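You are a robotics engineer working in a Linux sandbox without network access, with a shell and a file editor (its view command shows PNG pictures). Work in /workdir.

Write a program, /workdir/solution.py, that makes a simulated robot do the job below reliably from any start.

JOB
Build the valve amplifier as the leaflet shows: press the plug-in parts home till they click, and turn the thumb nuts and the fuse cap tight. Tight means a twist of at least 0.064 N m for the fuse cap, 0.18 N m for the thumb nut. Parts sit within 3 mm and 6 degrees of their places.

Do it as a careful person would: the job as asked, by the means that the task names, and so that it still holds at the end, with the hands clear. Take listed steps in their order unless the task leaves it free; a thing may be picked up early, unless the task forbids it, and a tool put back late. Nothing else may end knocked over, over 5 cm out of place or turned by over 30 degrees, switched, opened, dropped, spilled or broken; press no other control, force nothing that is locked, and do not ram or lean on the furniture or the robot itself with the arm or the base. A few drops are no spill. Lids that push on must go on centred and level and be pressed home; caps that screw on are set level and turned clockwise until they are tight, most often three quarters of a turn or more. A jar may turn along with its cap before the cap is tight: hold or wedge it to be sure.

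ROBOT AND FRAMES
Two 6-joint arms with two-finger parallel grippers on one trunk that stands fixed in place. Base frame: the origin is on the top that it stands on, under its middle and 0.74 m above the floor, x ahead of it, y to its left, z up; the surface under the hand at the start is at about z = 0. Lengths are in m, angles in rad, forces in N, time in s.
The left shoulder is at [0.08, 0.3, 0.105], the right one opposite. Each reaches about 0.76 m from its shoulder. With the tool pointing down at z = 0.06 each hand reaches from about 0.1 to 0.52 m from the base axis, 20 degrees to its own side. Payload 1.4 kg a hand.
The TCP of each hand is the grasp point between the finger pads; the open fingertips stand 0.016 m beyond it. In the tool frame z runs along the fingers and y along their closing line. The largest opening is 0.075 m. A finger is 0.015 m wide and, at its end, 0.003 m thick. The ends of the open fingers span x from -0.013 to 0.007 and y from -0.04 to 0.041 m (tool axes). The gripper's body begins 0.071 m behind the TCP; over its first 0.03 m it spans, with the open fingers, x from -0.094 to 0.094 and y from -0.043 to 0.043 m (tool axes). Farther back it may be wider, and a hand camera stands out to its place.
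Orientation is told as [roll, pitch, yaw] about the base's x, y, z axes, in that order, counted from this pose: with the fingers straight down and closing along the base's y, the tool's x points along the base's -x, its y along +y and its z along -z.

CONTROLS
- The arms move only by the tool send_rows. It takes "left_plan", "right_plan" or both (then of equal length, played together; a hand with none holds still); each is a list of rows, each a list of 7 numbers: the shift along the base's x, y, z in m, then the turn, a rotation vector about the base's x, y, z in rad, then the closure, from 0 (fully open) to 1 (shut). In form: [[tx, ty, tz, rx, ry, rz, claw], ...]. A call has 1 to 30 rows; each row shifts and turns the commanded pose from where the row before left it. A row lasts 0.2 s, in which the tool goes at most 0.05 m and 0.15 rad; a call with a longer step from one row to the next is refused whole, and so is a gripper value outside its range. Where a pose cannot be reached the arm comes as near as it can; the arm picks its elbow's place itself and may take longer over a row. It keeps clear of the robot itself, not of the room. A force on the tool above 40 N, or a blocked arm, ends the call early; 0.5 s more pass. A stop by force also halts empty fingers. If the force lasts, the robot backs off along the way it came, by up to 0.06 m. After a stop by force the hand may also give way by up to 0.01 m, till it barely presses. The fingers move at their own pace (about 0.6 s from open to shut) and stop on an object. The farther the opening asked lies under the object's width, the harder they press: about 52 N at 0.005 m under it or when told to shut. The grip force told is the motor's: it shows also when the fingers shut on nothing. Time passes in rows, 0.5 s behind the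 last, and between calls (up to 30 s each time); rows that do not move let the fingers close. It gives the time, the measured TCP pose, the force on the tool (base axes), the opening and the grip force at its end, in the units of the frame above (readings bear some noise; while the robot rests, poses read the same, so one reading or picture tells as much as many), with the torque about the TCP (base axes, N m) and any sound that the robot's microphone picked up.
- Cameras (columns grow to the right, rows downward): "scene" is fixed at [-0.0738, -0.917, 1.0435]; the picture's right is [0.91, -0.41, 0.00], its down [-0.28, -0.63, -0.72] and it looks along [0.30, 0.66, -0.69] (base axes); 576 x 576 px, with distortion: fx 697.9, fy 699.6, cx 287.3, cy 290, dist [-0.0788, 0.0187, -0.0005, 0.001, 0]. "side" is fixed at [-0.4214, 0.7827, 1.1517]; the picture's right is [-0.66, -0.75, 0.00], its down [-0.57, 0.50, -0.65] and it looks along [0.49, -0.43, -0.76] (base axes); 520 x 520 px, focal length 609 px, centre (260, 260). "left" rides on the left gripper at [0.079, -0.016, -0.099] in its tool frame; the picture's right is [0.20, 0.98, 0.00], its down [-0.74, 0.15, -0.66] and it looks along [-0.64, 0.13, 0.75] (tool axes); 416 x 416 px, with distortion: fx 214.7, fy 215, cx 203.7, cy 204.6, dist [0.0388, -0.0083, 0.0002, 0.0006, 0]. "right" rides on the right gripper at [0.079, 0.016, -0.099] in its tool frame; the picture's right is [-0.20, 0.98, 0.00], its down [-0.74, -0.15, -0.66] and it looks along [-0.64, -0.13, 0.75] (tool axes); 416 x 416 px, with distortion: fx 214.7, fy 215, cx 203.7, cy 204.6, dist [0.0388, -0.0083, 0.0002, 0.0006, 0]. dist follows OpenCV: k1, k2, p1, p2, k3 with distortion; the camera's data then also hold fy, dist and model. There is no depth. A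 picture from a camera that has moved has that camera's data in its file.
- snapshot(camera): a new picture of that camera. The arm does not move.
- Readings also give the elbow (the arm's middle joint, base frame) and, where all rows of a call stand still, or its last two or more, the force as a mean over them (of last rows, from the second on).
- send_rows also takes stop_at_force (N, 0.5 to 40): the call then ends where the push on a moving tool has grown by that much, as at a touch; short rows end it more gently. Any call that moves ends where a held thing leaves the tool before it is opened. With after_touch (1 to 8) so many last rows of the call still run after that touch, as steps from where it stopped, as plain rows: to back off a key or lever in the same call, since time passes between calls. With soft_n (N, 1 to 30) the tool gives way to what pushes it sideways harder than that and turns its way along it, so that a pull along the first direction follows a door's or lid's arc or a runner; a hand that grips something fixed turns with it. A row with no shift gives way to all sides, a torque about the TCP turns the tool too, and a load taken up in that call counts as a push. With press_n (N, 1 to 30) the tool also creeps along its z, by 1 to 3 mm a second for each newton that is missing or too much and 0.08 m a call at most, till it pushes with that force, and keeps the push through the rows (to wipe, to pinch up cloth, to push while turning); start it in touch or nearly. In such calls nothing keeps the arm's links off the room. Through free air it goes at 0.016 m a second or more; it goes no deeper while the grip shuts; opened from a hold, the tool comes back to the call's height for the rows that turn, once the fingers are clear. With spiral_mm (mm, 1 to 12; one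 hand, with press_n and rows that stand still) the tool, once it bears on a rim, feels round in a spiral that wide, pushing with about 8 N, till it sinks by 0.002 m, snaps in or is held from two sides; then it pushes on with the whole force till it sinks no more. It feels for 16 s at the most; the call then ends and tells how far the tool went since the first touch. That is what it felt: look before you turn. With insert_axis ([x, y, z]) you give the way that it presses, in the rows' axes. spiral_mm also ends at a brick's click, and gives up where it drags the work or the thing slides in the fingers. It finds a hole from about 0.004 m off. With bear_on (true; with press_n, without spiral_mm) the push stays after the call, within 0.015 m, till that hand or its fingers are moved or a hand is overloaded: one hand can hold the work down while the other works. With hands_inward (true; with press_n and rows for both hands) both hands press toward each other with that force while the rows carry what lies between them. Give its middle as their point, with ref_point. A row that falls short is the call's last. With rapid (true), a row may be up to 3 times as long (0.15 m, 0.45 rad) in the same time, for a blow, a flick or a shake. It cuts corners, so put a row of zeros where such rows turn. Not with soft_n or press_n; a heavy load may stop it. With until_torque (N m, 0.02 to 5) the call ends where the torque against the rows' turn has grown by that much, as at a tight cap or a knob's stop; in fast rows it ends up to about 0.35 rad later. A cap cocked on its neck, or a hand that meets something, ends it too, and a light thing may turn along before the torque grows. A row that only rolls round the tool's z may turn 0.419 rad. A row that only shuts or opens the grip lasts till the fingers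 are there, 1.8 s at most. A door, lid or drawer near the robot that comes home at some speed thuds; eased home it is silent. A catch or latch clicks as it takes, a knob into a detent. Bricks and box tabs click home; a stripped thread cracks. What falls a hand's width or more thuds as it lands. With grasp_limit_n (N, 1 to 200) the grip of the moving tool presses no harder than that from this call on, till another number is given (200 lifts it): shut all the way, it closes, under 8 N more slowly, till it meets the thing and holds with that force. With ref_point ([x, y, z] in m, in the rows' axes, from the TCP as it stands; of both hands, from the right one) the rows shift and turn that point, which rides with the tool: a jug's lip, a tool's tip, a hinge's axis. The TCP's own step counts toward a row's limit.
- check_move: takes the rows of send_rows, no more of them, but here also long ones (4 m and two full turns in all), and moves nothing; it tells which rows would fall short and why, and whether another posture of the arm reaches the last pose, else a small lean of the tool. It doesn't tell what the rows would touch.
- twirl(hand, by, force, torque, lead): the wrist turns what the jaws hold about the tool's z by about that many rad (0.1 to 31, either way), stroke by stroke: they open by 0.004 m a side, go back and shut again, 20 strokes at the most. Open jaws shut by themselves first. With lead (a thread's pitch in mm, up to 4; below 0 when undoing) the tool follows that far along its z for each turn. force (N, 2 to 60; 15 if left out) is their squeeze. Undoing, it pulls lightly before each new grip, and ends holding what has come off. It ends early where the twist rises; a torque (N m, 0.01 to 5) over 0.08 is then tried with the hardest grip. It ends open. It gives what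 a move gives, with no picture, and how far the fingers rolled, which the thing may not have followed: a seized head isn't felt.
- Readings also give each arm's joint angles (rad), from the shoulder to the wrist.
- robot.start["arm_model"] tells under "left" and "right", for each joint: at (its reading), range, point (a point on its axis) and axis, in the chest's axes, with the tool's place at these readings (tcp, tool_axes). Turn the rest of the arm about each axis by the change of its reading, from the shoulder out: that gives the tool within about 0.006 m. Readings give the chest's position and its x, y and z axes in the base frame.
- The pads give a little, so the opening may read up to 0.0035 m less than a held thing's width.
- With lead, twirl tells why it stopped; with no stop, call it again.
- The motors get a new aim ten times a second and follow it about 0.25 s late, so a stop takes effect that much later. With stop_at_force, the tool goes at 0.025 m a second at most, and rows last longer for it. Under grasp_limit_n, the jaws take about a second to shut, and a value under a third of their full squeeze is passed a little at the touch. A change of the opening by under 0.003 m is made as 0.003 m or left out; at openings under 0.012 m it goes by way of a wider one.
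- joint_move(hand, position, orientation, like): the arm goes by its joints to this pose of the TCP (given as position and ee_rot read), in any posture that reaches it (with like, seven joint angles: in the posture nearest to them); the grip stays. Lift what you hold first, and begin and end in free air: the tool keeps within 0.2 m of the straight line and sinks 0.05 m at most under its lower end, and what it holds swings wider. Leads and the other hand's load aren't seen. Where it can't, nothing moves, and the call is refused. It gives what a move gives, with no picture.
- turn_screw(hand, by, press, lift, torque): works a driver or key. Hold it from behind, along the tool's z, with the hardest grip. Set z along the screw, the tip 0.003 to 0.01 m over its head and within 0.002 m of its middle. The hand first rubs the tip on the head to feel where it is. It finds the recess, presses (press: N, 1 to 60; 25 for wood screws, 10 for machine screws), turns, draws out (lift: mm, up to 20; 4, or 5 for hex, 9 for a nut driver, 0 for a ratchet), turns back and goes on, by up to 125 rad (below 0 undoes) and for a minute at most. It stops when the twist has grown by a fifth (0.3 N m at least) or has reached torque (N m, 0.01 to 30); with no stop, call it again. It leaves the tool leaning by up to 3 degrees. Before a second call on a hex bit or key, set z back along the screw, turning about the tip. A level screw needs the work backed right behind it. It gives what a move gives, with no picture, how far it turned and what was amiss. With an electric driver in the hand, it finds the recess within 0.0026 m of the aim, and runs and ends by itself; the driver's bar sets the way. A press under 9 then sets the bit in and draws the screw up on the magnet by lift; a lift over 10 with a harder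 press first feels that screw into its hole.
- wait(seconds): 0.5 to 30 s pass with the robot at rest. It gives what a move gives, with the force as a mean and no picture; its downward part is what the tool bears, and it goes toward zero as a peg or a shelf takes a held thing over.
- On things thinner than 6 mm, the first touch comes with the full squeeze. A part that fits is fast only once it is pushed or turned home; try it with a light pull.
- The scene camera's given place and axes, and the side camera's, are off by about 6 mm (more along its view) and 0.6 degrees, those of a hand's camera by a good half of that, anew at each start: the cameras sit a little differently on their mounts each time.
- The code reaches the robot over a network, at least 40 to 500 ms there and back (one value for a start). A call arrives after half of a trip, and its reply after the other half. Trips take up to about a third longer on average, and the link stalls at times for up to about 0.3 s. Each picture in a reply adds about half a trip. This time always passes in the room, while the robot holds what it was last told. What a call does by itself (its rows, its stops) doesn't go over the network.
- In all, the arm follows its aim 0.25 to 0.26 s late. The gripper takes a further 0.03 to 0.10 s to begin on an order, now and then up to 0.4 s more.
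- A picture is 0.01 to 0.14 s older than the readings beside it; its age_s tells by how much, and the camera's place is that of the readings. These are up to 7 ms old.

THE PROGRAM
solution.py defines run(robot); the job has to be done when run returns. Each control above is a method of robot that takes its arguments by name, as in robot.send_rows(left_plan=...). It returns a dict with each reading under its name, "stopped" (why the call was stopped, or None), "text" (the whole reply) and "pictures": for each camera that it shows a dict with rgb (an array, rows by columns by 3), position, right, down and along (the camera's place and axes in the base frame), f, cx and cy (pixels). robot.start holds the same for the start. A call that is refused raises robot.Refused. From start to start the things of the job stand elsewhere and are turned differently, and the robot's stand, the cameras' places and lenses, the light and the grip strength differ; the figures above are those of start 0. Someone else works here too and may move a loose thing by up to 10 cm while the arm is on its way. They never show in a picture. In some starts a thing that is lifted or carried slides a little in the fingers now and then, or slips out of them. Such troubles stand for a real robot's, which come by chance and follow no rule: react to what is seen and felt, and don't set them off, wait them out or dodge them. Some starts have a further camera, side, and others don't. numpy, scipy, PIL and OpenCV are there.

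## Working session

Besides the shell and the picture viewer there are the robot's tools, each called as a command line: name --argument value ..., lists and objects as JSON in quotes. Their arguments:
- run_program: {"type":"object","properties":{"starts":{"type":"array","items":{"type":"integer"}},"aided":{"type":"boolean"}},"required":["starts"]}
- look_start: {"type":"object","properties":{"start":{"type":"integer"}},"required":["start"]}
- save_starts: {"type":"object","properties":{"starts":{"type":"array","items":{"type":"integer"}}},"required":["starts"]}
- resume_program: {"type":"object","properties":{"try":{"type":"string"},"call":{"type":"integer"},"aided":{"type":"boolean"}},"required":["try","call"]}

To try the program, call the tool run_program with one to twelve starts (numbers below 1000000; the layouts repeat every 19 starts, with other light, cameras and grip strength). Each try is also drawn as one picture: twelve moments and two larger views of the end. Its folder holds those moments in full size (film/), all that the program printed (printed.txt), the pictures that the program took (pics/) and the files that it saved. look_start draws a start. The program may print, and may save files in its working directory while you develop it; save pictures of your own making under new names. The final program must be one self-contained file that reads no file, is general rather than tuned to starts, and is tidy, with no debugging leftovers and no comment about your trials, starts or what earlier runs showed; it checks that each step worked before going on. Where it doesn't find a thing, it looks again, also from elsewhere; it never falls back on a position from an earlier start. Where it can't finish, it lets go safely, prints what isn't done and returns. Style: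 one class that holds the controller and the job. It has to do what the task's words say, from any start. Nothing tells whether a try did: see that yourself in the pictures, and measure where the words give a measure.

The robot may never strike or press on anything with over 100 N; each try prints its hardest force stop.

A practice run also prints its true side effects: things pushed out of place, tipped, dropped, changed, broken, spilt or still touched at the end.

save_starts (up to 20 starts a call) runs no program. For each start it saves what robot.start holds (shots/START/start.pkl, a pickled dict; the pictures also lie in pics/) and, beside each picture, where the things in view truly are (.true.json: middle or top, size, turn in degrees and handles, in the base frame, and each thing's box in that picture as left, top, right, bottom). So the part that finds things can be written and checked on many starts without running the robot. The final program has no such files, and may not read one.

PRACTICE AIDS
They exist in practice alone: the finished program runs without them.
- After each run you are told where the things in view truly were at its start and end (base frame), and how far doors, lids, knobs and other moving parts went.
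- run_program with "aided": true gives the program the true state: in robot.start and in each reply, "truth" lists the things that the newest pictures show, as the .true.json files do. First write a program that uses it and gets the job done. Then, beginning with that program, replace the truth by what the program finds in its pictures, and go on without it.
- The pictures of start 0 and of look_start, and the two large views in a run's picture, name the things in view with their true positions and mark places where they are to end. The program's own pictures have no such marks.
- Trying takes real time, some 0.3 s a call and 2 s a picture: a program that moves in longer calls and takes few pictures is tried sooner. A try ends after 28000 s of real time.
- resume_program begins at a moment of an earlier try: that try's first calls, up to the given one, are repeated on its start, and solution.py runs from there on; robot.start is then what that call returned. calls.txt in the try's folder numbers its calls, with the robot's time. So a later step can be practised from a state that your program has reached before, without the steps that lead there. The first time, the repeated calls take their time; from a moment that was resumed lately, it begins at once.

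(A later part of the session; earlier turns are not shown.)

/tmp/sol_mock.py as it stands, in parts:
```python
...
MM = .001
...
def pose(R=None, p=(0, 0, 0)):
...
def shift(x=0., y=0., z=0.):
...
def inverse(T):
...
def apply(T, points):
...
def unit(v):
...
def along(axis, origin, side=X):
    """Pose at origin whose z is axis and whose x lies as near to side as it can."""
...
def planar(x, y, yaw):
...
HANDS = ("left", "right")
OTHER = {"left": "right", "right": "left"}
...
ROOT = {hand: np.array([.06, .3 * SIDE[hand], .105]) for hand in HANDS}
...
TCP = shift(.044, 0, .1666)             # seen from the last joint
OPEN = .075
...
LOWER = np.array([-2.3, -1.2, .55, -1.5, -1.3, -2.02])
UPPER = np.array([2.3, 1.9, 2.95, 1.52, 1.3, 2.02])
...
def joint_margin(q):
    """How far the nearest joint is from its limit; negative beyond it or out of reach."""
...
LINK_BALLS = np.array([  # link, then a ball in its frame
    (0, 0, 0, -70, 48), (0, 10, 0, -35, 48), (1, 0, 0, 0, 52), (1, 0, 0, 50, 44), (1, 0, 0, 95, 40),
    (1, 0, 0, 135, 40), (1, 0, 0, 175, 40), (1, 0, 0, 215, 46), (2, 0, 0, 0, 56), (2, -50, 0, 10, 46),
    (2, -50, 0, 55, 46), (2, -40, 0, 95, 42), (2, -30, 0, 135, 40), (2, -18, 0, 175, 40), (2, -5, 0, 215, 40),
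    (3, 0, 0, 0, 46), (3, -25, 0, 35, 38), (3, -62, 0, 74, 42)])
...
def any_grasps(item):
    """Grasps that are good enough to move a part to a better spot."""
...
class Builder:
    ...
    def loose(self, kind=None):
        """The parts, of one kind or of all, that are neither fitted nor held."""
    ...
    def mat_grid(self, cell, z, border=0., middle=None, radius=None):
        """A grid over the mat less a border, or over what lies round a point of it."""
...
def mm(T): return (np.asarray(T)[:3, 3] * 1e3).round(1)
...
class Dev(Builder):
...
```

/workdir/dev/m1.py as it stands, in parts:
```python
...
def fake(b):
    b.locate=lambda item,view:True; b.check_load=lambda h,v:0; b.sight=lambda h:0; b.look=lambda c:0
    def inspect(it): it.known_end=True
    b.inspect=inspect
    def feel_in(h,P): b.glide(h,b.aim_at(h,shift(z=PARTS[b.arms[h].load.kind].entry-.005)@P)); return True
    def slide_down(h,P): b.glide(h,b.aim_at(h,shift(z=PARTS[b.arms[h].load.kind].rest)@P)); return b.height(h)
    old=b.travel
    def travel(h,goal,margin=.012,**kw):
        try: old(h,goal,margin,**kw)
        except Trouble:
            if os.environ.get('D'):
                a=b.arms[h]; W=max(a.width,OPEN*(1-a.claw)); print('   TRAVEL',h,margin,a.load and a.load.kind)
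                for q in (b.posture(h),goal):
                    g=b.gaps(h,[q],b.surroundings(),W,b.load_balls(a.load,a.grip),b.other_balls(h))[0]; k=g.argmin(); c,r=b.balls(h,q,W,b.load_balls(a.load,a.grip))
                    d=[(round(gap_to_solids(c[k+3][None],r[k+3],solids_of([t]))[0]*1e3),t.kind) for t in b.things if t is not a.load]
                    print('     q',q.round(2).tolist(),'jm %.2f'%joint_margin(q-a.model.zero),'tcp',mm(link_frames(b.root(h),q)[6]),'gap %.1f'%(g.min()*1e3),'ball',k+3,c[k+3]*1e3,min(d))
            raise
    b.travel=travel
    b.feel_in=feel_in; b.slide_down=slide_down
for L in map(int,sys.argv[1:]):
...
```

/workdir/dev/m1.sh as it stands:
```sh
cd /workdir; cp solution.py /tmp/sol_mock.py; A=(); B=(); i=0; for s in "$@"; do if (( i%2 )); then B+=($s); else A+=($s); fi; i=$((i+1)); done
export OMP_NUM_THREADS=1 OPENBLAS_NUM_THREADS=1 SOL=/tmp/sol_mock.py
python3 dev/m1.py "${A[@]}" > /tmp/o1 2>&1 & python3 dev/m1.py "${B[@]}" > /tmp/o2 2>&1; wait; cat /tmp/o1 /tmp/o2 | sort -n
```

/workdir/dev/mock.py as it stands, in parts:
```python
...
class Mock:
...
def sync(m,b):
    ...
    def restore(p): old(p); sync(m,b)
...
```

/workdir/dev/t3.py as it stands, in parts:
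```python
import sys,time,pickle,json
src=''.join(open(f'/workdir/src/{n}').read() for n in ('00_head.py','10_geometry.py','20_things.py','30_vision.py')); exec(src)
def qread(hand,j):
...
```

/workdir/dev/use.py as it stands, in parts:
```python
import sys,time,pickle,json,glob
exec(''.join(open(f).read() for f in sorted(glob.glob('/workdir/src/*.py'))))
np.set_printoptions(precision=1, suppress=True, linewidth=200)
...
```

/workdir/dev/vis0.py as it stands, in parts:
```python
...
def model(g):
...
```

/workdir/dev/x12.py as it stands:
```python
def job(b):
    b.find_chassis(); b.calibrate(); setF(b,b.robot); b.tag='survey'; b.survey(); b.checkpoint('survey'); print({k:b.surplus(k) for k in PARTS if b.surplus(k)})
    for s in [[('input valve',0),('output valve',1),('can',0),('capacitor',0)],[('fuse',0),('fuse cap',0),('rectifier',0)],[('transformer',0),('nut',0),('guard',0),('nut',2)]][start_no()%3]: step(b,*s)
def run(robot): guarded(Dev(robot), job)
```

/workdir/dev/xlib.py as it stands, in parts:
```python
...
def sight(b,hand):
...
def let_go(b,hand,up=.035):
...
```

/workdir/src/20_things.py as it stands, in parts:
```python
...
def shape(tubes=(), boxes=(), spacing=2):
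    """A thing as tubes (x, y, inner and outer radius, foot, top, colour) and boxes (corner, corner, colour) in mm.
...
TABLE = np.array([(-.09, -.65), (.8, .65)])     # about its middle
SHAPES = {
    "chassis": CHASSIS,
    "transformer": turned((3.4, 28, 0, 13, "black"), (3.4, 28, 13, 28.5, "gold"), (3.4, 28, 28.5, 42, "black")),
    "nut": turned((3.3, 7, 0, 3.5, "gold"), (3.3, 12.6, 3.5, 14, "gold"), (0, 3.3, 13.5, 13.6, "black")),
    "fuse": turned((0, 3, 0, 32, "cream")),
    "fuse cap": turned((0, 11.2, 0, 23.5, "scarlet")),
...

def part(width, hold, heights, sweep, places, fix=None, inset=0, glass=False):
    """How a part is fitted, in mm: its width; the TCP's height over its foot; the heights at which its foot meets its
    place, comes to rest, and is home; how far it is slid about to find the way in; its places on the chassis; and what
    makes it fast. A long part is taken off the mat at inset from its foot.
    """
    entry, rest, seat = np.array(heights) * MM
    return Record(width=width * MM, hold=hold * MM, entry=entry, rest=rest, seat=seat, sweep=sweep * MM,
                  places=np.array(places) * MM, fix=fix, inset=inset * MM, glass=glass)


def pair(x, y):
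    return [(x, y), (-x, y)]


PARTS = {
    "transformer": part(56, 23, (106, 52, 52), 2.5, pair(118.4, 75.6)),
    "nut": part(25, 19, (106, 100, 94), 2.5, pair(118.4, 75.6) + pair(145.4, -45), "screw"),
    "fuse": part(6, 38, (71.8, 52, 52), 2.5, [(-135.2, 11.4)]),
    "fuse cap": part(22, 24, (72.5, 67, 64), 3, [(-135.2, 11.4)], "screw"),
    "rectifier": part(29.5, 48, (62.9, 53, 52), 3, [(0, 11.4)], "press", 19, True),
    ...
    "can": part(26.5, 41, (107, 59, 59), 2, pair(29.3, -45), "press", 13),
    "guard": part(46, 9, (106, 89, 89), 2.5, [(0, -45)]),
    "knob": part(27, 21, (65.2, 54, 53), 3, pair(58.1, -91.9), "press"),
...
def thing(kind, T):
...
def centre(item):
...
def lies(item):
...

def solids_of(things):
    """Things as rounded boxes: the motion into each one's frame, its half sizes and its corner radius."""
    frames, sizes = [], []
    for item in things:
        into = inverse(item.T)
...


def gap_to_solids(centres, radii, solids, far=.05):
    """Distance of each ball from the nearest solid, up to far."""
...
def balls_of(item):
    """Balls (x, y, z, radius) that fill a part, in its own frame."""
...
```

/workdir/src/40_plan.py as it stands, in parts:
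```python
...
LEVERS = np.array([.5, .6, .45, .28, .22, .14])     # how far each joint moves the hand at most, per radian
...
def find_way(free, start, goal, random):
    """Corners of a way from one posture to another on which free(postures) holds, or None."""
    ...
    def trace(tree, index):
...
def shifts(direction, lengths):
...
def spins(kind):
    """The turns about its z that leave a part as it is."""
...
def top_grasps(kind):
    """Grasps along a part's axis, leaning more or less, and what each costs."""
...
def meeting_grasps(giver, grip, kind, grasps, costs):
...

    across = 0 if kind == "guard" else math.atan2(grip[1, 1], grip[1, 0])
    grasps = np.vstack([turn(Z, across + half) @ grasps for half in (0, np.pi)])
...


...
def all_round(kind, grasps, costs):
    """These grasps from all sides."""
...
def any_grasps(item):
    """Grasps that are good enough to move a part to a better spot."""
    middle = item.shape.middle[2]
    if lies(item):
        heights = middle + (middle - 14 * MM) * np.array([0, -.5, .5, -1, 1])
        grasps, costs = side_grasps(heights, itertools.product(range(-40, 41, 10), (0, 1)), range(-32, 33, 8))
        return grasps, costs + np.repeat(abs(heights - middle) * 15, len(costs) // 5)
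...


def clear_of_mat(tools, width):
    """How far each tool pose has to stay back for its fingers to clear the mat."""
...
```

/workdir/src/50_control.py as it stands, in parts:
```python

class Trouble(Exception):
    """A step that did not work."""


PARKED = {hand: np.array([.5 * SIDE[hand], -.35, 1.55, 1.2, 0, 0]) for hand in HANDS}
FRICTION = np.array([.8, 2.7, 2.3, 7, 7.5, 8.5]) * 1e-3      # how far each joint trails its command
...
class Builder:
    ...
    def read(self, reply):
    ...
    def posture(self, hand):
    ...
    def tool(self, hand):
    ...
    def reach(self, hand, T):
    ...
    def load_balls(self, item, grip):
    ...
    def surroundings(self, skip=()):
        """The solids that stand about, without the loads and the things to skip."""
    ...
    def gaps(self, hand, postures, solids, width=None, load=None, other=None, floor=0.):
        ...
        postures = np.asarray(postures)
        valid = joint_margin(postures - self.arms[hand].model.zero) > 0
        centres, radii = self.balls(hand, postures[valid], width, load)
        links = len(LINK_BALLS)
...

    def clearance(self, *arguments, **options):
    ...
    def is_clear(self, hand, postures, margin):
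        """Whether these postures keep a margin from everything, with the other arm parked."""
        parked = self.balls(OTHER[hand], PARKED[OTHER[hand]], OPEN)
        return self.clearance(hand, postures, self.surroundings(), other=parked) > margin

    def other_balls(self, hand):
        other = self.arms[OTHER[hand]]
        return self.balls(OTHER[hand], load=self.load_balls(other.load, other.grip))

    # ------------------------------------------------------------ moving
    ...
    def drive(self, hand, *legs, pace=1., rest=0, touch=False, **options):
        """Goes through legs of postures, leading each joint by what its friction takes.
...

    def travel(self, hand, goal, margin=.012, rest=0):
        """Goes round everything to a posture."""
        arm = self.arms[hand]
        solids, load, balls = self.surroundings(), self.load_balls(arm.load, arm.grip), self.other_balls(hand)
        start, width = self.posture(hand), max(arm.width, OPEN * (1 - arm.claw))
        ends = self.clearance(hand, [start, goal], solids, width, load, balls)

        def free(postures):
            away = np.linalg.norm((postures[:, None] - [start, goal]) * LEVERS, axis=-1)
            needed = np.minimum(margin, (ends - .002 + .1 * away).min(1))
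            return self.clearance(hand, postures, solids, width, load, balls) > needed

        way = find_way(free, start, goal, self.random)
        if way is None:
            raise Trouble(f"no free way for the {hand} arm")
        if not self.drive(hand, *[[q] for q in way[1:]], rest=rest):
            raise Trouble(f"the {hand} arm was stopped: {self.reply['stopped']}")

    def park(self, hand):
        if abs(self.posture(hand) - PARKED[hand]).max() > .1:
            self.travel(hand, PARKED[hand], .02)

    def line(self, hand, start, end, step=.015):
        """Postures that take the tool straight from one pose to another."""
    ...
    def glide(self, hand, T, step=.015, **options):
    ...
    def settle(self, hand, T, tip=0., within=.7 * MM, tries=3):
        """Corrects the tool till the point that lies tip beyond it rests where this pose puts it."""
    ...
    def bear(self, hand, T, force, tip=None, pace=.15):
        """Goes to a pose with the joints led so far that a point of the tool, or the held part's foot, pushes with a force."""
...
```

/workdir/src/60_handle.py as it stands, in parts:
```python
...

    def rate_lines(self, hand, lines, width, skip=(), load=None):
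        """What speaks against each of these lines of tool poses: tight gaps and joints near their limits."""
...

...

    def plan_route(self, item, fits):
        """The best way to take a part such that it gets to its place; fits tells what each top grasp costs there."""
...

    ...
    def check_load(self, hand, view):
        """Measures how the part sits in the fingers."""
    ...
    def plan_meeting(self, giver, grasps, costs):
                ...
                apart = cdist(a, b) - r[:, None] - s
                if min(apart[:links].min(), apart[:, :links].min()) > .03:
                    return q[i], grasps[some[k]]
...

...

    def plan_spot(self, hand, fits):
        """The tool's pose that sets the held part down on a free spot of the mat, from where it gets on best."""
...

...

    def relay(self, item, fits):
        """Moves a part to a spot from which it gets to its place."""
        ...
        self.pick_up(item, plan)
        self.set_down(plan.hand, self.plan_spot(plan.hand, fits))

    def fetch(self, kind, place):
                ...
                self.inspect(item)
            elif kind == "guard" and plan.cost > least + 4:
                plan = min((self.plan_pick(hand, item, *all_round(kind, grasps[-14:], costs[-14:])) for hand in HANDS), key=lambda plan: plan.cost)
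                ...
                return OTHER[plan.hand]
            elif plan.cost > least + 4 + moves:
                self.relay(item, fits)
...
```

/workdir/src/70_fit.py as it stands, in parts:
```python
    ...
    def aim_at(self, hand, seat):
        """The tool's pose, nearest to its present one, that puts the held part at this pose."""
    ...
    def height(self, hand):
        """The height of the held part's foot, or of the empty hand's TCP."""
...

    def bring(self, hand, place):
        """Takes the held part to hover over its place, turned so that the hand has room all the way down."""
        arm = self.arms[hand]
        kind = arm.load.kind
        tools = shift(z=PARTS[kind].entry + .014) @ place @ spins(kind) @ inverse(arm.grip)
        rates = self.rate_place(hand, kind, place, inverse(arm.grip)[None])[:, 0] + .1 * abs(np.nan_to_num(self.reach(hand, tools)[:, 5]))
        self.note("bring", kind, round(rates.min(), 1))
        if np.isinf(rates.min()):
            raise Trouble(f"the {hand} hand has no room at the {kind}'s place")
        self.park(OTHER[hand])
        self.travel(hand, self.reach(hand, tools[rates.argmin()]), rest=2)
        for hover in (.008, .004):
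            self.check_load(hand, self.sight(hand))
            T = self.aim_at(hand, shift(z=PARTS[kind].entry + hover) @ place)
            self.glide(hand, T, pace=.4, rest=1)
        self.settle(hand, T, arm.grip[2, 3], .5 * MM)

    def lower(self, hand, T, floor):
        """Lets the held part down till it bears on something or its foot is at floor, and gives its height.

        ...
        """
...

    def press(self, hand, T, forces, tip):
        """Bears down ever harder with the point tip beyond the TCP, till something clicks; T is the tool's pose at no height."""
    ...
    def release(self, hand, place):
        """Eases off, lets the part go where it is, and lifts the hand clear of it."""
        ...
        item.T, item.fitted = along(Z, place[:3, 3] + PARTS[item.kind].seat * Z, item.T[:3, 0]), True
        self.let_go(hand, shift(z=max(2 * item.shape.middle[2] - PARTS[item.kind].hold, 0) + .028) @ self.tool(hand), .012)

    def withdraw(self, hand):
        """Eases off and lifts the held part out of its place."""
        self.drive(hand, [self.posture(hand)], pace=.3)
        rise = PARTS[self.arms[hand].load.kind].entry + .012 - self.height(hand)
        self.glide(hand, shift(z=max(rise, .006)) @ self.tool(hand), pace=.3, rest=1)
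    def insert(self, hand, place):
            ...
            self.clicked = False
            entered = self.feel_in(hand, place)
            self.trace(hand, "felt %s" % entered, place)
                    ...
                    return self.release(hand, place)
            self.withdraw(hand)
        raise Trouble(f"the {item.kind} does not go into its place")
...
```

View /workdir/v/b.png

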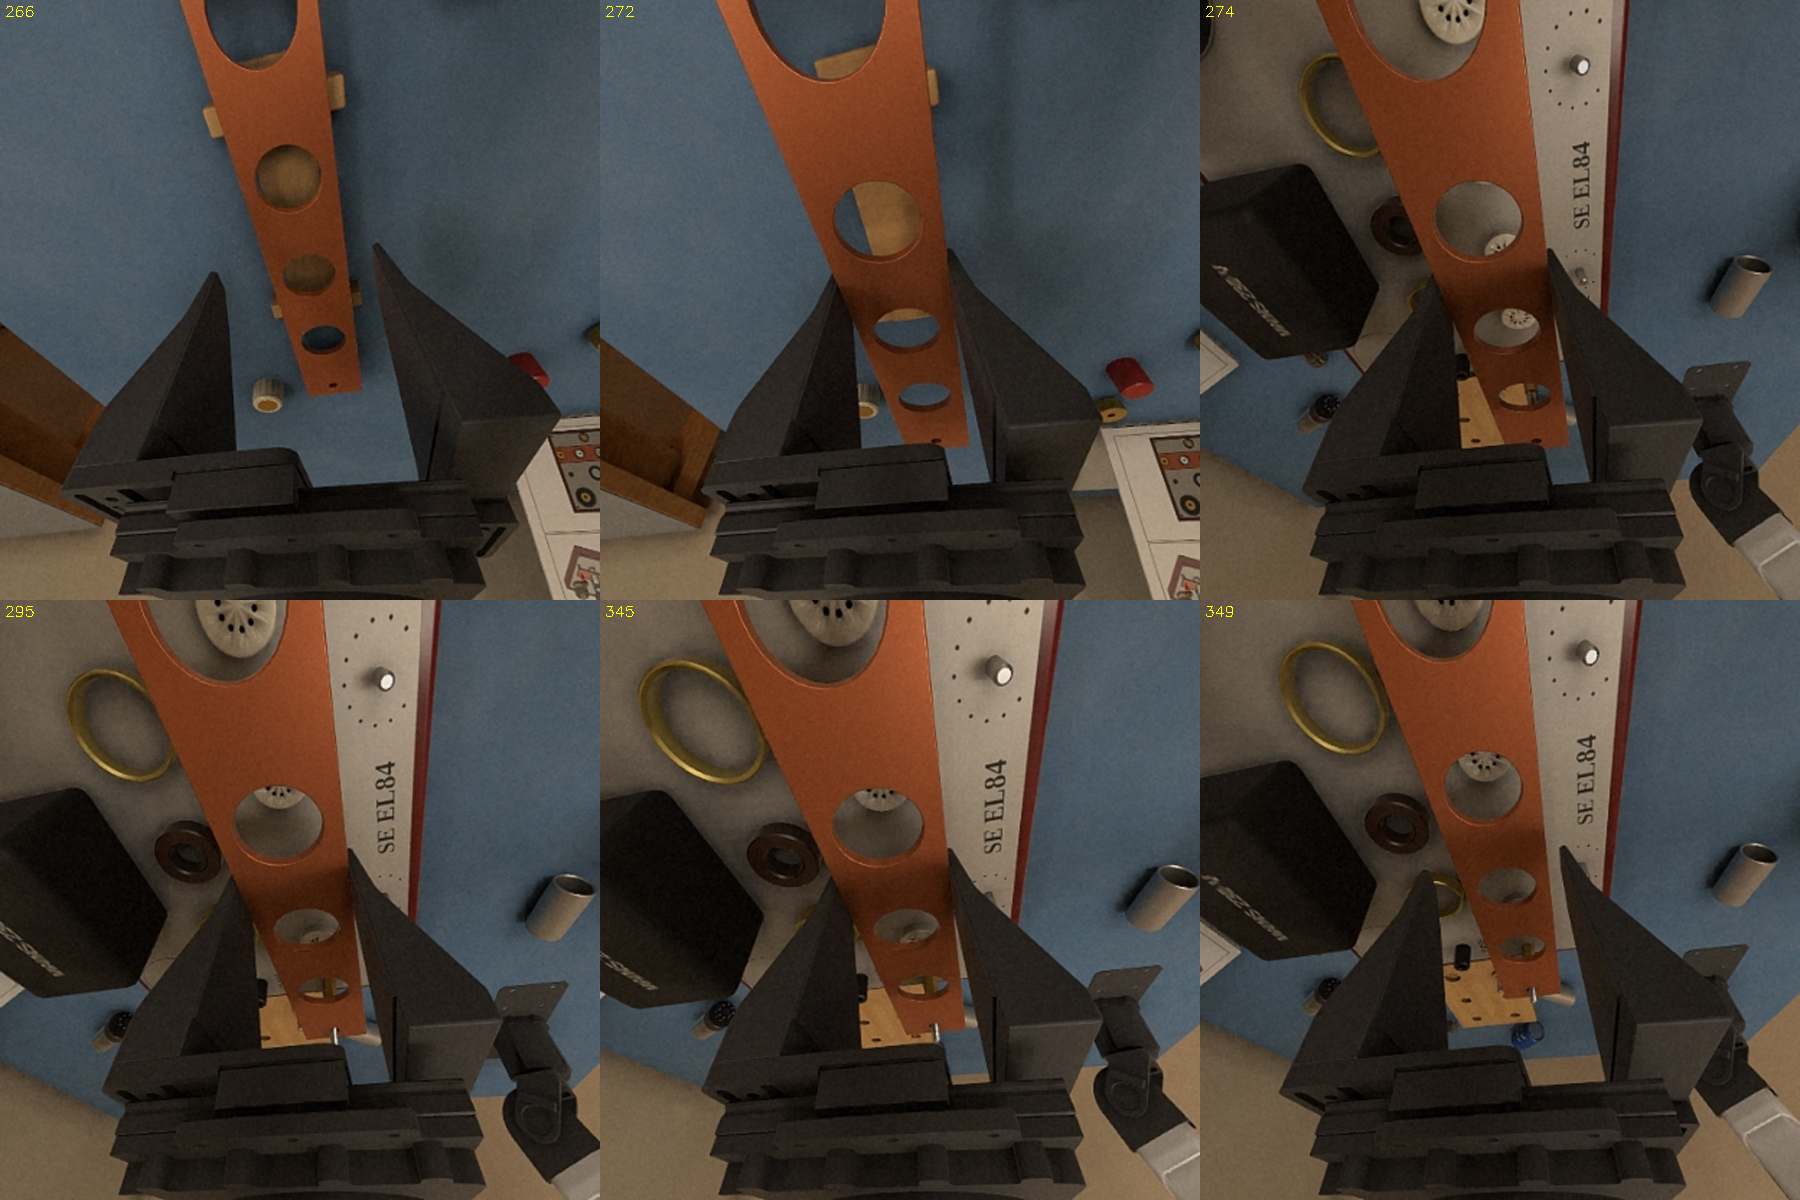

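```bash
cd /workdir; cat > /tmp/ed.py <<'EOF'
import sys
def sub(f,a,b,n=1):
    p='/workdir/src/'+f if not f.startswith(('/','dev')) else f; s=open(p).read()
    assert s.count(a)>=1,(f,a[:60]); assert n==0 or s.count(a)==n,(f,a[:60],s.count(a))
    open(p,'w').write(s.replace(a,b))
def between(f,start,end,new):
    p='/workdir/src/'+f; s=open(p).read(); i=s.index(start); j=s.index(end,i+1) if end else len(s)
    open(p,'w').write(s[:i]+new+s[j:])
EOF
cp /tmp/ed.py dev/ed.py; python3 - <<'EOF'
exec(open('/workdir/dev/ed.py').read())
# parts: 'over' = the height that the part must clear on its way; 'rise' for the release
between('20_things.py','def part(','def pair(','''def part(width, hold, heights, sweep, places, fix=None, inset=0, glass=False, over=0):
    """How a part is fitted, in mm: its width; the TCP's height over its foot; the heights at which its foot meets its
    place, comes to rest, and is home; how far it is slid about to find the way in; its places on the chassis; and what
    makes it fast. A long part is taken off the mat at inset from its foot. What stands higher than the place is passed at over.
    """
    entry, rest, seat = np.array(heights) * MM
    return Record(width=width * MM, hold=hold * MM, entry=entry, rest=rest, seat=seat, sweep=sweep * MM,
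                  places=np.array(places) * MM, fix=fix, inset=inset * MM, glass=glass, over=max(over * MM, entry))


''')
sub('20_things.py','"guard": part(46, 9, (106, 89, 89), 2.5, [(0, -45)]),','"guard": part(46, 9, (109.5, 89, 89), 2.5, [(0, -45)], over=131),')
sub('20_things.py','''def solids_of(things):''','''def clearing(kind):
    """How far the hand has to rise to be clear of a part that it has fitted."""
    return max(2 * SHAPES[kind].middle[2] - PARTS[kind].hold, 0) + .028


def solids_of(things):''')
sub('40_plan.py','''    middle = item.shape.middle[2]
    if lies(item):''','''    middle = item.shape.middle[2]
    if item.kind == "guard":
        return all_round(item.kind, *top_grasps(item.kind))
    if lies(item):''')
sub('40_plan.py','across = 0 if kind == "guard" else math.atan2','across = math.atan2')
sub('50_control.py','''class Trouble(Exception):
    """A step that did not work."""


''','')
sub('50_control.py','''        parked = self.balls(OTHER[hand], PARKED[OTHER[hand]], OPEN)
        return self.clearance(hand, postures, self.surroundings(), other=parked) > margin

    def other_balls(self, hand):
        other = self.arms[OTHER[hand]]
        return self.balls(OTHER[hand], load=self.load_balls(other.load, other.grip))
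''','''        return self.clearance(hand, postures, self.surroundings(), other=self.other_balls(hand, PARKED)) > margin

    def other_balls(self, hand, postures=None):
        """The other arm's balls, with the room that the robot wants round its links."""
        other = self.arms[OTHER[hand]]
        centres, radii = self.balls(OTHER[hand], postures and postures[OTHER[hand]], load=self.load_balls(other.load, other.grip))
        return centres, radii + .025 * (np.arange(len(radii)) < len(LINK_BALLS))
''')
between('50_control.py','    def travel(','    def park(','''    def travel(self, hand, goal, margin=.012, rest=0):
        """Goes round everything to a posture; nearer than margin only at the ends, or where there is no other way."""
        arm = self.arms[hand]
        solids, load, balls = self.surroundings(), self.load_balls(arm.load, arm.grip), self.other_balls(hand)
        ends = np.clip([self.posture(hand), goal], LOWER + arm.model.zero + .002, UPPER + arm.model.zero - .002)
        width = max(arm.width, OPEN * (1 - arm.claw))
        room = self.clearance(hand, ends, solids, width, load, balls)

        def free(postures):
            away = np.linalg.norm((postures[:, None] - ends) * LEVERS, axis=-1)
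            needed = care * np.minimum(margin, ((room - .002) / care + .1 * away).min(1))
            return self.clearance(hand, postures, solids, width, load, balls) > needed

        for care in (1, .6, .3):
            way = find_way(free, *ends, self.random)
            if way:
                break
        else:
            raise RuntimeError(f"no free way for the {hand} arm")
        if not self.drive(hand, *[[q] for q in way[1:]], rest=rest):
            raise RuntimeError(f"the {hand} arm was stopped: {self.reply['stopped']}")

''')
sub('50_control.py','''        valid = joint_margin(postures - self.arms[hand].model.zero) > 0
''','''        valid = joint_margin(postures - self.arms[hand].model.zero) > 0
''')
between('60_handle.py','    def rate_lines(','    def plan_route(','''    def rate_lines(self, hand, lines, width, skip=(), slack=False):
        """What speaks against each of these lines of tool poses: tight gaps and joints near their limits.

        A plan keeps a little in reserve; with slack, that is used up.
        """
        q = self.reach(hand, lines)
        room = joint_margin(q - self.arms[hand].model.zero).min(-1)
        rates, some = np.full(len(lines), np.inf), room > (0 if slack else .04)
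        links = [part[:len(LINK_BALLS)] for part in self.other_balls(hand, PARKED)]
        gaps = self.gaps(hand, q[some], self.surroundings(skip), width, other=links, floor=-.006).min(-2)
        crowding = (np.maximum(1 - gaps / .008, 0) ** 2).sum(-1) / 3
        rates[some] = np.where(gaps.min(-1) > -.003 * slack, crowding + 2 * np.maximum(1 - room[some] / .25, 0) ** 2, np.inf)
        return rates

    def plan_pick(self, hand, item, grasps, costs):
        """The best way to take a thing from where it is: its cost, the grasp and the opening."""
        best = Record(hand=hand, cost=np.inf)
        for spare, cost in ((.022, 0), (.014, .3), (.008, .9)):
            if cost < best.cost:
                width = min(PARTS[item.kind].width + spare, OPEN)
                back = clear_of_mat(item.T @ grasps, width)
                held = grasps @ shifts(-Z, back)
                rates = costs + cost + np.where(back < .0135, (np.maximum(back - .007, 0) / .005) ** 2, np.inf)
                some = np.nonzero(rates < best.cost)[0]
                tools = (item.T @ held[some])[:, None]
                lines = np.concatenate([tools @ shifts(-Z, (0, .015, .045)), shift(z=.04) @ tools], 1)
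                rates[some] += self.rate_lines(hand, lines, width, [item])
                if rates.min() < best.cost:
                    best = Record(hand=hand, cost=rates.min(), held=held[rates.argmin()], width=width)
        return best

    def rate_place(self, hand, kind, place, grasps, slack=False):
        """What speaks against fitting a part with each of these grasps, from each side."""
        spec = PARTS[kind]
        heights = np.linspace(spec.seat, max(spec.over + .014, spec.seat + clearing(kind)), 5)
        lines = shifts(Z, heights) @ (place @ spins(kind)[:, None] @ grasps)[:, :, None]
        return self.rate_lines(hand, lines.reshape(-1, 5, 4, 4), spec.width + .012, slack=slack).reshape(lines.shape[:2])

''')
between('60_handle.py','    def plan_spot(','    def relay(','''    def plan_spot(self, hand, fits=None):
        """The tool's pose that sets the held part down on a free spot of the mat; with fits, one from where it gets on best."""
        arm = self.arms[hand]
        kind, (radius, _, middle) = arm.load.kind, arm.load.shape.half
        width, balls, solids = PARTS[kind].width + .014, balls_of(arm.load), self.surroundings()
        spots = self.mat_grid(.02, 0, .08).reshape(-1, 3)
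        spots = self.random.permutation(spots[(spots[:, 0] < .45) & (np.linalg.norm(spots - ROOT[hand], axis=1) < .55)])
        rest = along(X, radius * Z, Z) @ shift(z=-middle) if PARTS[kind].inset else np.eye(4)
        poses = np.array([planar(x, y, self.random.uniform(0, 2 * np.pi)) @ rest for x, y, _ in spots])
        centres = balls[:, :3] @ poses[:, :3, :3].transpose(0, 2, 1) + poses[:, None, :3, 3]
        rim = (np.diff(TABLE, axis=0) / 2 - abs(centres[..., :2] - self.room.T[:2, 3] - TABLE.mean(0))).min(2)
        room = np.minimum(gap_to_solids(centres, balls[:, 3], solids, .06), rim - .03).min(1)
        best = Record(cost=np.inf)
        for count, k in enumerate(np.argsort(self.random.random(len(poses)) * .06 - room)[:300]):
            if best.cost < 1.5 + count / 40:
                break
            tools = poses[k] @ spins(kind) @ inverse(arm.grip)
            tools = tools[tools[:, 2, 2] < -.5]
            if room[k] > .012 and len(tools):
                sunk = clear_of_mat(tools, width)
                rates = self.rate_lines(hand, shifts(Z, (0, .015, .04)) @ shifts(Z, sunk)[:, None] @ tools[:, None], width)
                rates += self.rate_lines(hand, (tools @ shift(z=-.04))[:, None], width) + ((sunk - sunk.min()) / (1.5 * MM)) ** 2
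                if rates.min() < best.cost:
                    cost = rates.min() + 20 * (.06 - room[k]) + (self.plan_route(thing(kind, poses[k]), fits).cost if fits else 0)
                    if cost < best.cost:
                        best = Record(cost=cost, T=shift(z=sunk[rates.argmin()]) @ tools[rates.argmin()])
        self.note("spot", kind, (round(best.cost, 1), count))
        return best.T if np.isfinite(best.cost) else fits and self.plan_spot(hand)

    def set_down(self, hand, fits=None):
        item, T = self.arms[hand].load, self.plan_spot(hand, fits)
        if T is None:
            raise RuntimeError(f"no room on the mat for the {item.kind}")
        self.travel(hand, self.reach(hand, shift(z=.04) @ T))
        self.glide(hand, T, pace=.2, rest=1)
        self.settle(hand, T, tries=1)
        rest = along(item.T[:3, 2] * [1, 1, 0], centre(item), Z) if lies(item) else along(Z, centre(item), item.T[:3, 0])
        rest[2, 3] = item.shape.half[0 if lies(item) else 2]
        self.let_go(hand, self.tool(hand) @ shift(z=-.04))
        item.T = rest @ shift(*-item.shape.middle)

''')
sub('60_handle.py','self.set_down(plan.hand, self.plan_spot(plan.hand, fits))','self.set_down(plan.hand, fits)')
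between('60_handle.py','            elif kind == "guard" and plan.cost','            elif plan.cost > least + 4 + moves','')
sub('60_handle.py','plan.cost > least + 4 + moves','plan.cost > least + 3 + moves')
sub('60_handle.py','if min(apart[:links].min(), apart[:, :links].min()) > .03:','if min(apart[:links].min(), apart[:, :links].min()) > .035:')
between('70_fit.py','    def bring(','    def lower(','''    def bring(self, hand, place):
        """Takes the held part to hover over its place, turned so that the hand has room all the way down."""
        arm = self.arms[hand]
        kind = arm.load.kind
        tools = shift(z=PARTS[kind].over + .014) @ place @ spins(kind) @ inverse(arm.grip)
        rates = self.rate_place(hand, kind, place, inverse(arm.grip)[None], slack=True)[:, 0]
        rates += .1 * abs(np.nan_to_num(self.reach(hand, tools)[:, 5]))
        self.note("bring", kind, round(rates.min(), 1))
        if np.isinf(rates.min()):
            raise RuntimeError(f"the {hand} hand has no room at the {kind}'s place")
        self.park(OTHER[hand])
        self.travel(hand, self.reach(hand, tools[rates.argmin()]), rest=2)
        for hover in (.008, .004):
            self.check_load(hand, self.sight(hand))
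            T = self.aim_at(hand, shift(z=PARTS[kind].over + hover) @ place)
            self.glide(hand, T, pace=.4, rest=1)
        self.settle(hand, T, arm.grip[2, 3], .5 * MM)

''')
between('70_fit.py','    def feel_in(','    def press(','''    def rub(self, hand, place, ahead):
        """Slides the held part to and fro on what it bears on, lane by lane; tells whether it dropped."""
        arm, T, level = self.arms[hand], self.aim_at(hand, place), self.height(hand)
        sweep, across, pulls = PARTS[arm.load.kind].sweep, np.cross(Z, ahead), [2., 2.]
        for count, lane in enumerate((0, .2, -.2, -.4, 0, .4, .6, .2, -.3, -.6, -.8, -.4, .4, .8, 1, -1)):
            spot = sweep * ((-1) ** count * (1 + count / 24) * ahead + lane * across)
            way = unit(spot - (arm.load.T - place)[:3, 3] * [1, 1, 0])
            self.bear(hand, pose(None, spot + level * Z) @ T, pulls[count % 2] * way - 10 * Z, pace=.2)
            end = (arm.load.T - place)[:3, 3]
            self.slid(count, pulls[count % 2], end @ ahead, end @ across, end[2] - level)
            if end[2] < level - 1.6 * MM or self.clicked:
                return True
            pulls[count % 2] = np.clip(pulls[count % 2] + 300 * (spot - end) @ way, 0, 8)
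        return False

    def slide_down(self, hand, place):
        """Takes a part that has entered its place down till it bears on something, and gives its height."""
        T, spec = self.aim_at(hand, place), PARTS[self.arms[hand].load.kind]
        if spec.rest + .009 < self.height(hand) and spec.over == spec.entry:
            self.glide(hand, shift(z=spec.rest + .006) @ T, rest=1, stop_at_force=25)
        return self.lower(hand, T, spec.rest - .009)

    def feel_in(self, hand, place):
        """Sets the held part down beside the mouth of its place and works it in; tells whether it got down."""
        T, spec = self.aim_at(hand, place), PARTS[self.arms[hand].load.kind]
        ahead = unit(T[:3, 0] * [1, 1, 0])
        beside, deep = pose(None, -spec.sweep * ahead) @ T, spec.entry - (.009 if spec.glass else .0035)
        self.glide(hand, shift(z=spec.entry + .003) @ beside, pace=.3, rest=1)
        entered = self.lower(hand, beside, deep - .003) < deep
        self.trace(hand, "set down", place)
        for way in (ahead, np.cross(Z, ahead), -np.cross(Z, ahead)):
            if not (entered or self.clicked or self.rub(hand, place, way)):
                return False
            if self.clicked or self.slide_down(hand, place) < spec.rest + (.006 if spec.glass else .003) or self.clicked:
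                return True
            self.trace(hand, "stuck", place)
            entered = False
        return False

''')
sub('70_fit.py','shift(z=max(2 * item.shape.middle[2] - PARTS[item.kind].hold, 0) + .028) @','shift(z=clearing(item.kind)) @')
sub('70_fit.py','rise = PARTS[self.arms[hand].load.kind].entry + .012','rise = PARTS[self.arms[hand].load.kind].over + .012')
between('70_fit.py','            entered = self.feel_in(hand, place)','            self.withdraw(hand)','''            down = self.feel_in(hand, place)
            self.trace(hand, "felt %s" % down, place)
            if spec.fix == "press" and (down or spec.glass):
                self.press(hand, self.aim_at(hand, place), (12, 17, 22, 26), inverse(self.tool(hand)) @ item.T[:, 3])
            if down or self.clicked:
                return self.release(hand, place)
''')
import glob
for f in glob.glob('/workdir/src/*.py')+glob.glob('/workdir/dev/[xm]*.py'):
    s=open(f).read(); open(f,'w').write(s.replace('Trouble','RuntimeError'))
EOF
sed -i 's/b.feel_in=feel_in; b.slide_down=slide_down/b.feel_in=lambda h,P: slide_down(h,P)>0/' dev/m1.py
./build.sh dev/xlib.py dev/x12.py; D=1 timeout 570 dev/m1.sh $(seq 0 18) | cut -c1-700
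```

```text
2116 solution.py
0 681s cpu 14 RRR output valve1 fit1.1 route4.6 bring[(0.2)]; can0 fit1.4 route3.0 bring[(2.1)];R nut2 fit2.6 route3.6 bring[(1.7)] l80@-15;
1 616s cpu 13 R capacitor0 fit0.6 route3.8 bring[] !!the hands cannot meet to pass on the capacitor[fetch, hand_over, plan_meeting]; can0 fit1.3 route2.9 bring[(3.2)];R
2 786s cpu 22 RRRRRRR
3 796s cpu 24 RRRRRRRR
4 852s cpu 23 RRRRRRRRRRRR
5 735s cpu 19 RRRRRRR nut3 fit0.8 routeinf bring[] !!no hand gets hold of the nut[fetch, relay];R
6 659s cpu 20 RRR
7 625s cpu 14 RR knob0 fit4.1 route4.1 bring[(2.8)];
8 687s cpu 19 R rectifier0 fit1.3 route4.4 bring[(0.0)];RR input valve0 fit0.6 route4.1 bring[(inf)] !!the right hand has no room at the input valves place[insert, bring];R output valve1 fit1.1 routeinf bring[] !!no hand gets hold of the output valve[fetch, relay];RRR
9 797s cpu 20 RRRRRRRRRR nut3 fit1.1 route bring[] !!no nut is to be seen[fetch]; knob1 fit2.7 route2.7 bring[(1.5)];
10 817s cpu 23 RRRRRRRRRR
11 589s cpu 17 R input valve1 fit0.3 routeinf bring[] !!no hand gets hold of the input valve[fetch, relay];
12 810s cpu 21 RRRRRRRRR nut3 fit1.6 route bring[] !!no nut is to be seen[fetch];R
13 644s cpu 19 RR
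14 601s cpu 15 RR knob1 fit0.5 routeinf bring[] !!no hand gets hold of the knob[fetch, relay];
15 585s cpu 16 R transformer1 fit2.8 route2.8 bring[(0.9)]; nut1 fit2.7 route2.7 bring[(0.8)] r25@32; rectifier0 fit1.3 routeinf bring[] !!no hand gets hold of the rectifier[fetch, relay];
16 578s cpu 15  input valve1 fit0.3 route bring[] !!no input valve is to be seen[fetch];R
17 663s cpu 16 RRR output valve1 fit0.9 route4.5 bring[(0.2)];R
18 704s cpu 17 RRRR output valve1 fit0.8 route4.3 bring[(0.6)];R
```

```bash
cd /workdir; cat > dev/m3.py <<'EOF'
# why can a part not be picked: m3.py layout:kind:k ...
__name__='x'; exec(open('/workdir/dev/mock.py').read())
for a in sys.argv[1:]:
    L,kind,k=a.split(':'); m=Mock(); b=Dev(m); m.b=b; b.restore(f'/tmp/mock/state_fail_{L}_{kind[:3]}{k}.pkl'); sync(m,b)
    print(a,'chassis',mm(b.chassis.T),'room',mm(b.room.T))
    for it in b.loose(kind):
        print(' at',centre(it)*1e3,'axis',it.T[:3,2].round(2).tolist(),sorted((round(gap_to_solids(centre(it)[None],0,solids_of([t]),1.)[0]*1e3),t.kind) for t in b.things if t is not it)[:3])
        G,c=any_grasps(it)
        for h in HANDS:
            W=PARTS[kind].width+.008; back=clear_of_mat(it.T@G,W); tools=(it.T@G@shifts(-Z,back))[:,None]; lines=np.concatenate([tools@shifts(-Z,(0,.015,.045)),shift(z=.04)@tools],1)
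            q=b.reach(h,lines); jm=joint_margin(q-b.arms[h].model.zero).min(1); ok=(jm>0)&(back<.0135)
            if not ok.any(): print('  ',h,'unreachable',jm.max().round(2)); continue
            links=[p[:18] for p in b.other_balls(h,PARKED)]
            g=b.gaps(h,q[ok],b.surroundings([it]),W,other=links,floor=-.006).min(1); i=g.min(1).argmax(); j=g[i].argmin()
            print('  ',h,'n',ok.sum(),'best gap %.1f'%(g[i].min()*1e3),'ball',j+3,'jm %.2f'%jm[ok][i],'q',q[ok][i,0].round(2).tolist(), 'by line',(b.gaps(h,q[ok][i],b.surroundings([it]),W,other=links,floor=-.006).min(1)*1e3))
EOF
python3 dev/m3.py 5:nut:3 "8:output valve:1" "11:input valve:1" 14:knob:1 15:rectifier:0
```

```text
5:nut:3 chassis [ 331.  -285.7    0. ] room [   0. -260.    0.]
 at [ 430.  -810.8    7. ] axis [0.0, 0.0, 1.0] [(55, 'knob'), (76, 'cradle'), (239, 'room')]
   left unreachable -1.0
   right unreachable -0.04
8:output valve:1 chassis [338.7 227.9   0. ] room [  0. 230.   0.]
 at [ -19.2 -355.2   10.7] axis [0.56, 0.83, 0.0] [(36, 'stand'), (179, 'guard'), (205, 'room')]
   left n 1 best gap -68.7 ball 17 jm 0.15 q [-1.66, 1.03, 0.85, 0.52, -0.14, 0.55] by line [-56.4 -61.4 -64.2 -68.7]
   right n 111 best gap -16.2 ball 35 jm 0.06 q [-2.26, 0.05, 2.34, 1.08, -0.18, -0.04] by line [-16.2 -11.5 -15.5  -6. ]
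 at [667.2 498.1  10.7] axis [0.28, 0.96, 0.0] [(88, 'leaflet'), (115, 'can'), (133, 'room')]
   left n 3 best gap -33.0 ball 30 jm 0.02 q [0.11, 1.14, 0.75, 0.81, 0.38, 1.97] by line [-33.  -22.5 -17.  -17. ]
   right unreachable -1.0
11:input valve:1 chassis [ 317.4 -165.9    0. ] room [   0. -180.    0.]
 at [135.2 284.   10.7] axis [-0.28, -0.96, 0.0] [(32, 'stand'), (145, 'rack'), (227, 'can')]
   left n 361 best gap -7.5 ball 63 jm 0.16 q [0.29, -0.12, 2.5, 1.23, 0.07, -1.05] by line [-3.1  0.9 11.6 -7.5]
   right n 31 best gap -30.4 ball 69 jm 0.70 q [1.36, 0.76, 1.34, 0.31, 0.17, 0.24] by line [-30.4 -23.4  -5.5 -28.9]
14:knob:1 chassis [ 305.5 -264.     0. ] room [   0. -290.    0.]
 at [ 152.6 -318.6    9.6] axis [0.0, 0.0, 1.0] [(38, 'chassis'), (49, 'stand'), (64, 'knob')]
   left n 3 best gap -40.6 ball 21 jm 0.02 q [-1.4, 1.05, 0.78, 0.63, -0.19, 0.21] by line [-40.6 -40.3 -30.1 -35.7]
   right n 170 best gap -2.4 ball 105 jm 0.24 q [-1.04, -0.05, 2.57, 1.06, 0.29, 0.57] by line [ 0.5  3.2 10.7 -2.4]
15:rectifier:0 chassis [ 379.1 -145.     0. ] room [   0. -180.    0.]
 at [437.9  99.   16. ] axis [-0.1, 0.99, 0.0] [(12, 'rack'), (42, 'can'), (80, 'chassis')]
   left n 319 best gap 0.1 ball 40 jm 0.03 q [-0.23, 0.85, 1.26, 1.24, -0.64, -1.96] by line [ 0.1  8.5 16.  28.7]
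   right n 81 best gap -3.5 ball 47 jm 0.23 q [1.02, 0.95, 0.93, 0.89, -0.42, -0.74] by line [-3.5 -2.2 17.9 23.5]
```

```bash
cd /workdir; ls shots; python3 - <<'EOF'
import json,glob,numpy as np
exec(open('/workdir/dev/use.py').read())
for L in range(19):
    tr=json.load(open(f'shots/{L}/pics/000_scene.true.json'))['things']; allt={}
    for f in glob.glob(f'shots/{L}/pics/*.true.json'):
        for t in json.load(open(f))['things']: allt[(t['name'],tuple(t['centre']))]=t
    P=np.array([k[1][:2] for k in allt]); d=np.minimum(np.hypot(P[:,0]-.06,P[:,1]-.3),np.hypot(P[:,0]-.06,P[:,1]+.3))
    st=pickle.load(open(f'dev/states/{L}.pkl','rb')); S=[t for t in st['things'] if t['kind'] in PARTS]; C=np.array([apply(t['T'],SHAPES[t['kind']].middle)[:2] for t in S]); e=np.minimum(np.hypot(C[:,0]-.06,C[:,1]-.3),np.hypot(C[:,0]-.06,C[:,1]+.3))
    print(L,len(allt),'ch',tr[0]['centre'][:2],tr[0]['yaw'],'true x %.2f..%.2f d %.2f..%.2f'%(P[:,0].min(),P[:,0].max(),d.min(),d.max()),'| found',len(S),'x %.2f..%.2f d %.2f..%.2f'%(C[:,0].min(),C[:,0].max(),e.min(),e.max()))
    if L==8:
        print([(k[0],k[1]) for k in allt if 'output valve' in k[0]],[(t['kind'],(c*1e3).round()) for t,c in zip(S,C) if t['kind']=='output valve'])
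EOF
```

```text
0
1
10
11
12
13
14
15
16
17
18
2
3
4
5
6
7
8
9
0 16 ch [0.29, 0.108] -7.0 true x 0.12..0.55 d 0.16..0.54 | found 21 x 0.05..0.57 d 0.16..0.56
1 16 ch [0.304, 0.105] 5.0 true x 0.06..0.51 d 0.15..0.54 | found 20 x 0.06..0.51 d 0.15..0.54
2 16 ch [0.29, 0.162] -94.0 true x 0.13..0.59 d 0.15..0.58 | found 20 x 0.13..0.59 d 0.15..0.58
3 16 ch [0.32, 0.13] -90.0 true x 0.13..0.61 d 0.14..0.59 | found 20 x 0.02..0.62 d 0.14..0.60
4 16 ch [0.32, 0.23] -90.0 true x 0.10..0.55 d 0.11..0.56 | found 20 x 0.06..0.55 d 0.11..0.57
5 16 ch [0.328, -0.287] -91.0 true x 0.07..0.59 d 0.18..0.60 | found 20 x 0.07..0.59 d 0.18..0.63
6 16 ch [0.32, -0.17] -90.0 true x 0.10..0.60 d 0.13..0.57 | found 20 x 0.10..0.60 d 0.13..0.57
7 16 ch [0.299, -0.259] -93.0 true x 0.11..0.59 d 0.18..0.57 | found 20 x 0.11..0.64 d 0.18..0.61
8 16 ch [0.333, 0.228] -85.0 true x 0.08..0.66 d 0.11..0.63 | found 21 x -0.02..0.67 d 0.10..0.64
[('output valve', (0.137, 0.533, 0.011)), ('output valve', (0.655, 0.5, 0.011))] [('output valve', array([ -19., -355.])), ('output valve', array([667., 498.])), ('output valve', array([144., 536.]))]
9 16 ch [0.32, 0.23] -90.0 true x 0.04..0.55 d 0.10..0.54 | found 20 x 0.05..0.55 d 0.11..0.55
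10 16 ch [0.373, 0.24] -179.0 true x 0.06..0.51 d 0.11..0.54 | found 20 x 0.05..0.51 d 0.10..0.53
11 16 ch [0.32, -0.17] -90.0 true x 0.12..0.57 d 0.08..0.56 | found 20 x 0.12..0.57 d 0.08..0.56
12 16 ch [0.325, 0.156] -171.0 true x 0.04..0.56 d 0.13..0.54 | found 19 x 0.04..0.56 d 0.15..0.54
13 16 ch [0.32, -0.17] -90.0 true x 0.10..0.53 d 0.12..0.53 | found 20 x 0.06..0.53 d 0.09..0.53
14 16 ch [0.306, -0.265] -90.0 true x 0.07..0.60 d 0.16..0.61 | found 20 x 0.07..0.60 d 0.09..0.61
15 16 ch [0.379, -0.145] -91.0 true x 0.12..0.62 d 0.18..0.58 | found 20 x 0.12..0.62 d 0.13..0.58
16 16 ch [0.32, -0.07] -90.0 true x 0.09..0.56 d 0.10..0.52 | found 20 x 0.08..0.56 d 0.10..0.51
17 16 ch [0.258, 0.012] 71.0 true x 0.18..0.63 d 0.13..0.57 | found 20 x 0.14..0.64 d 0.14..0.58
18 16 ch [0.311, 0.03] -89.0 true x 0.14..0.58 d 0.10..0.52 | found 20 x 0.14..0.60 d 0.10..0.55
```

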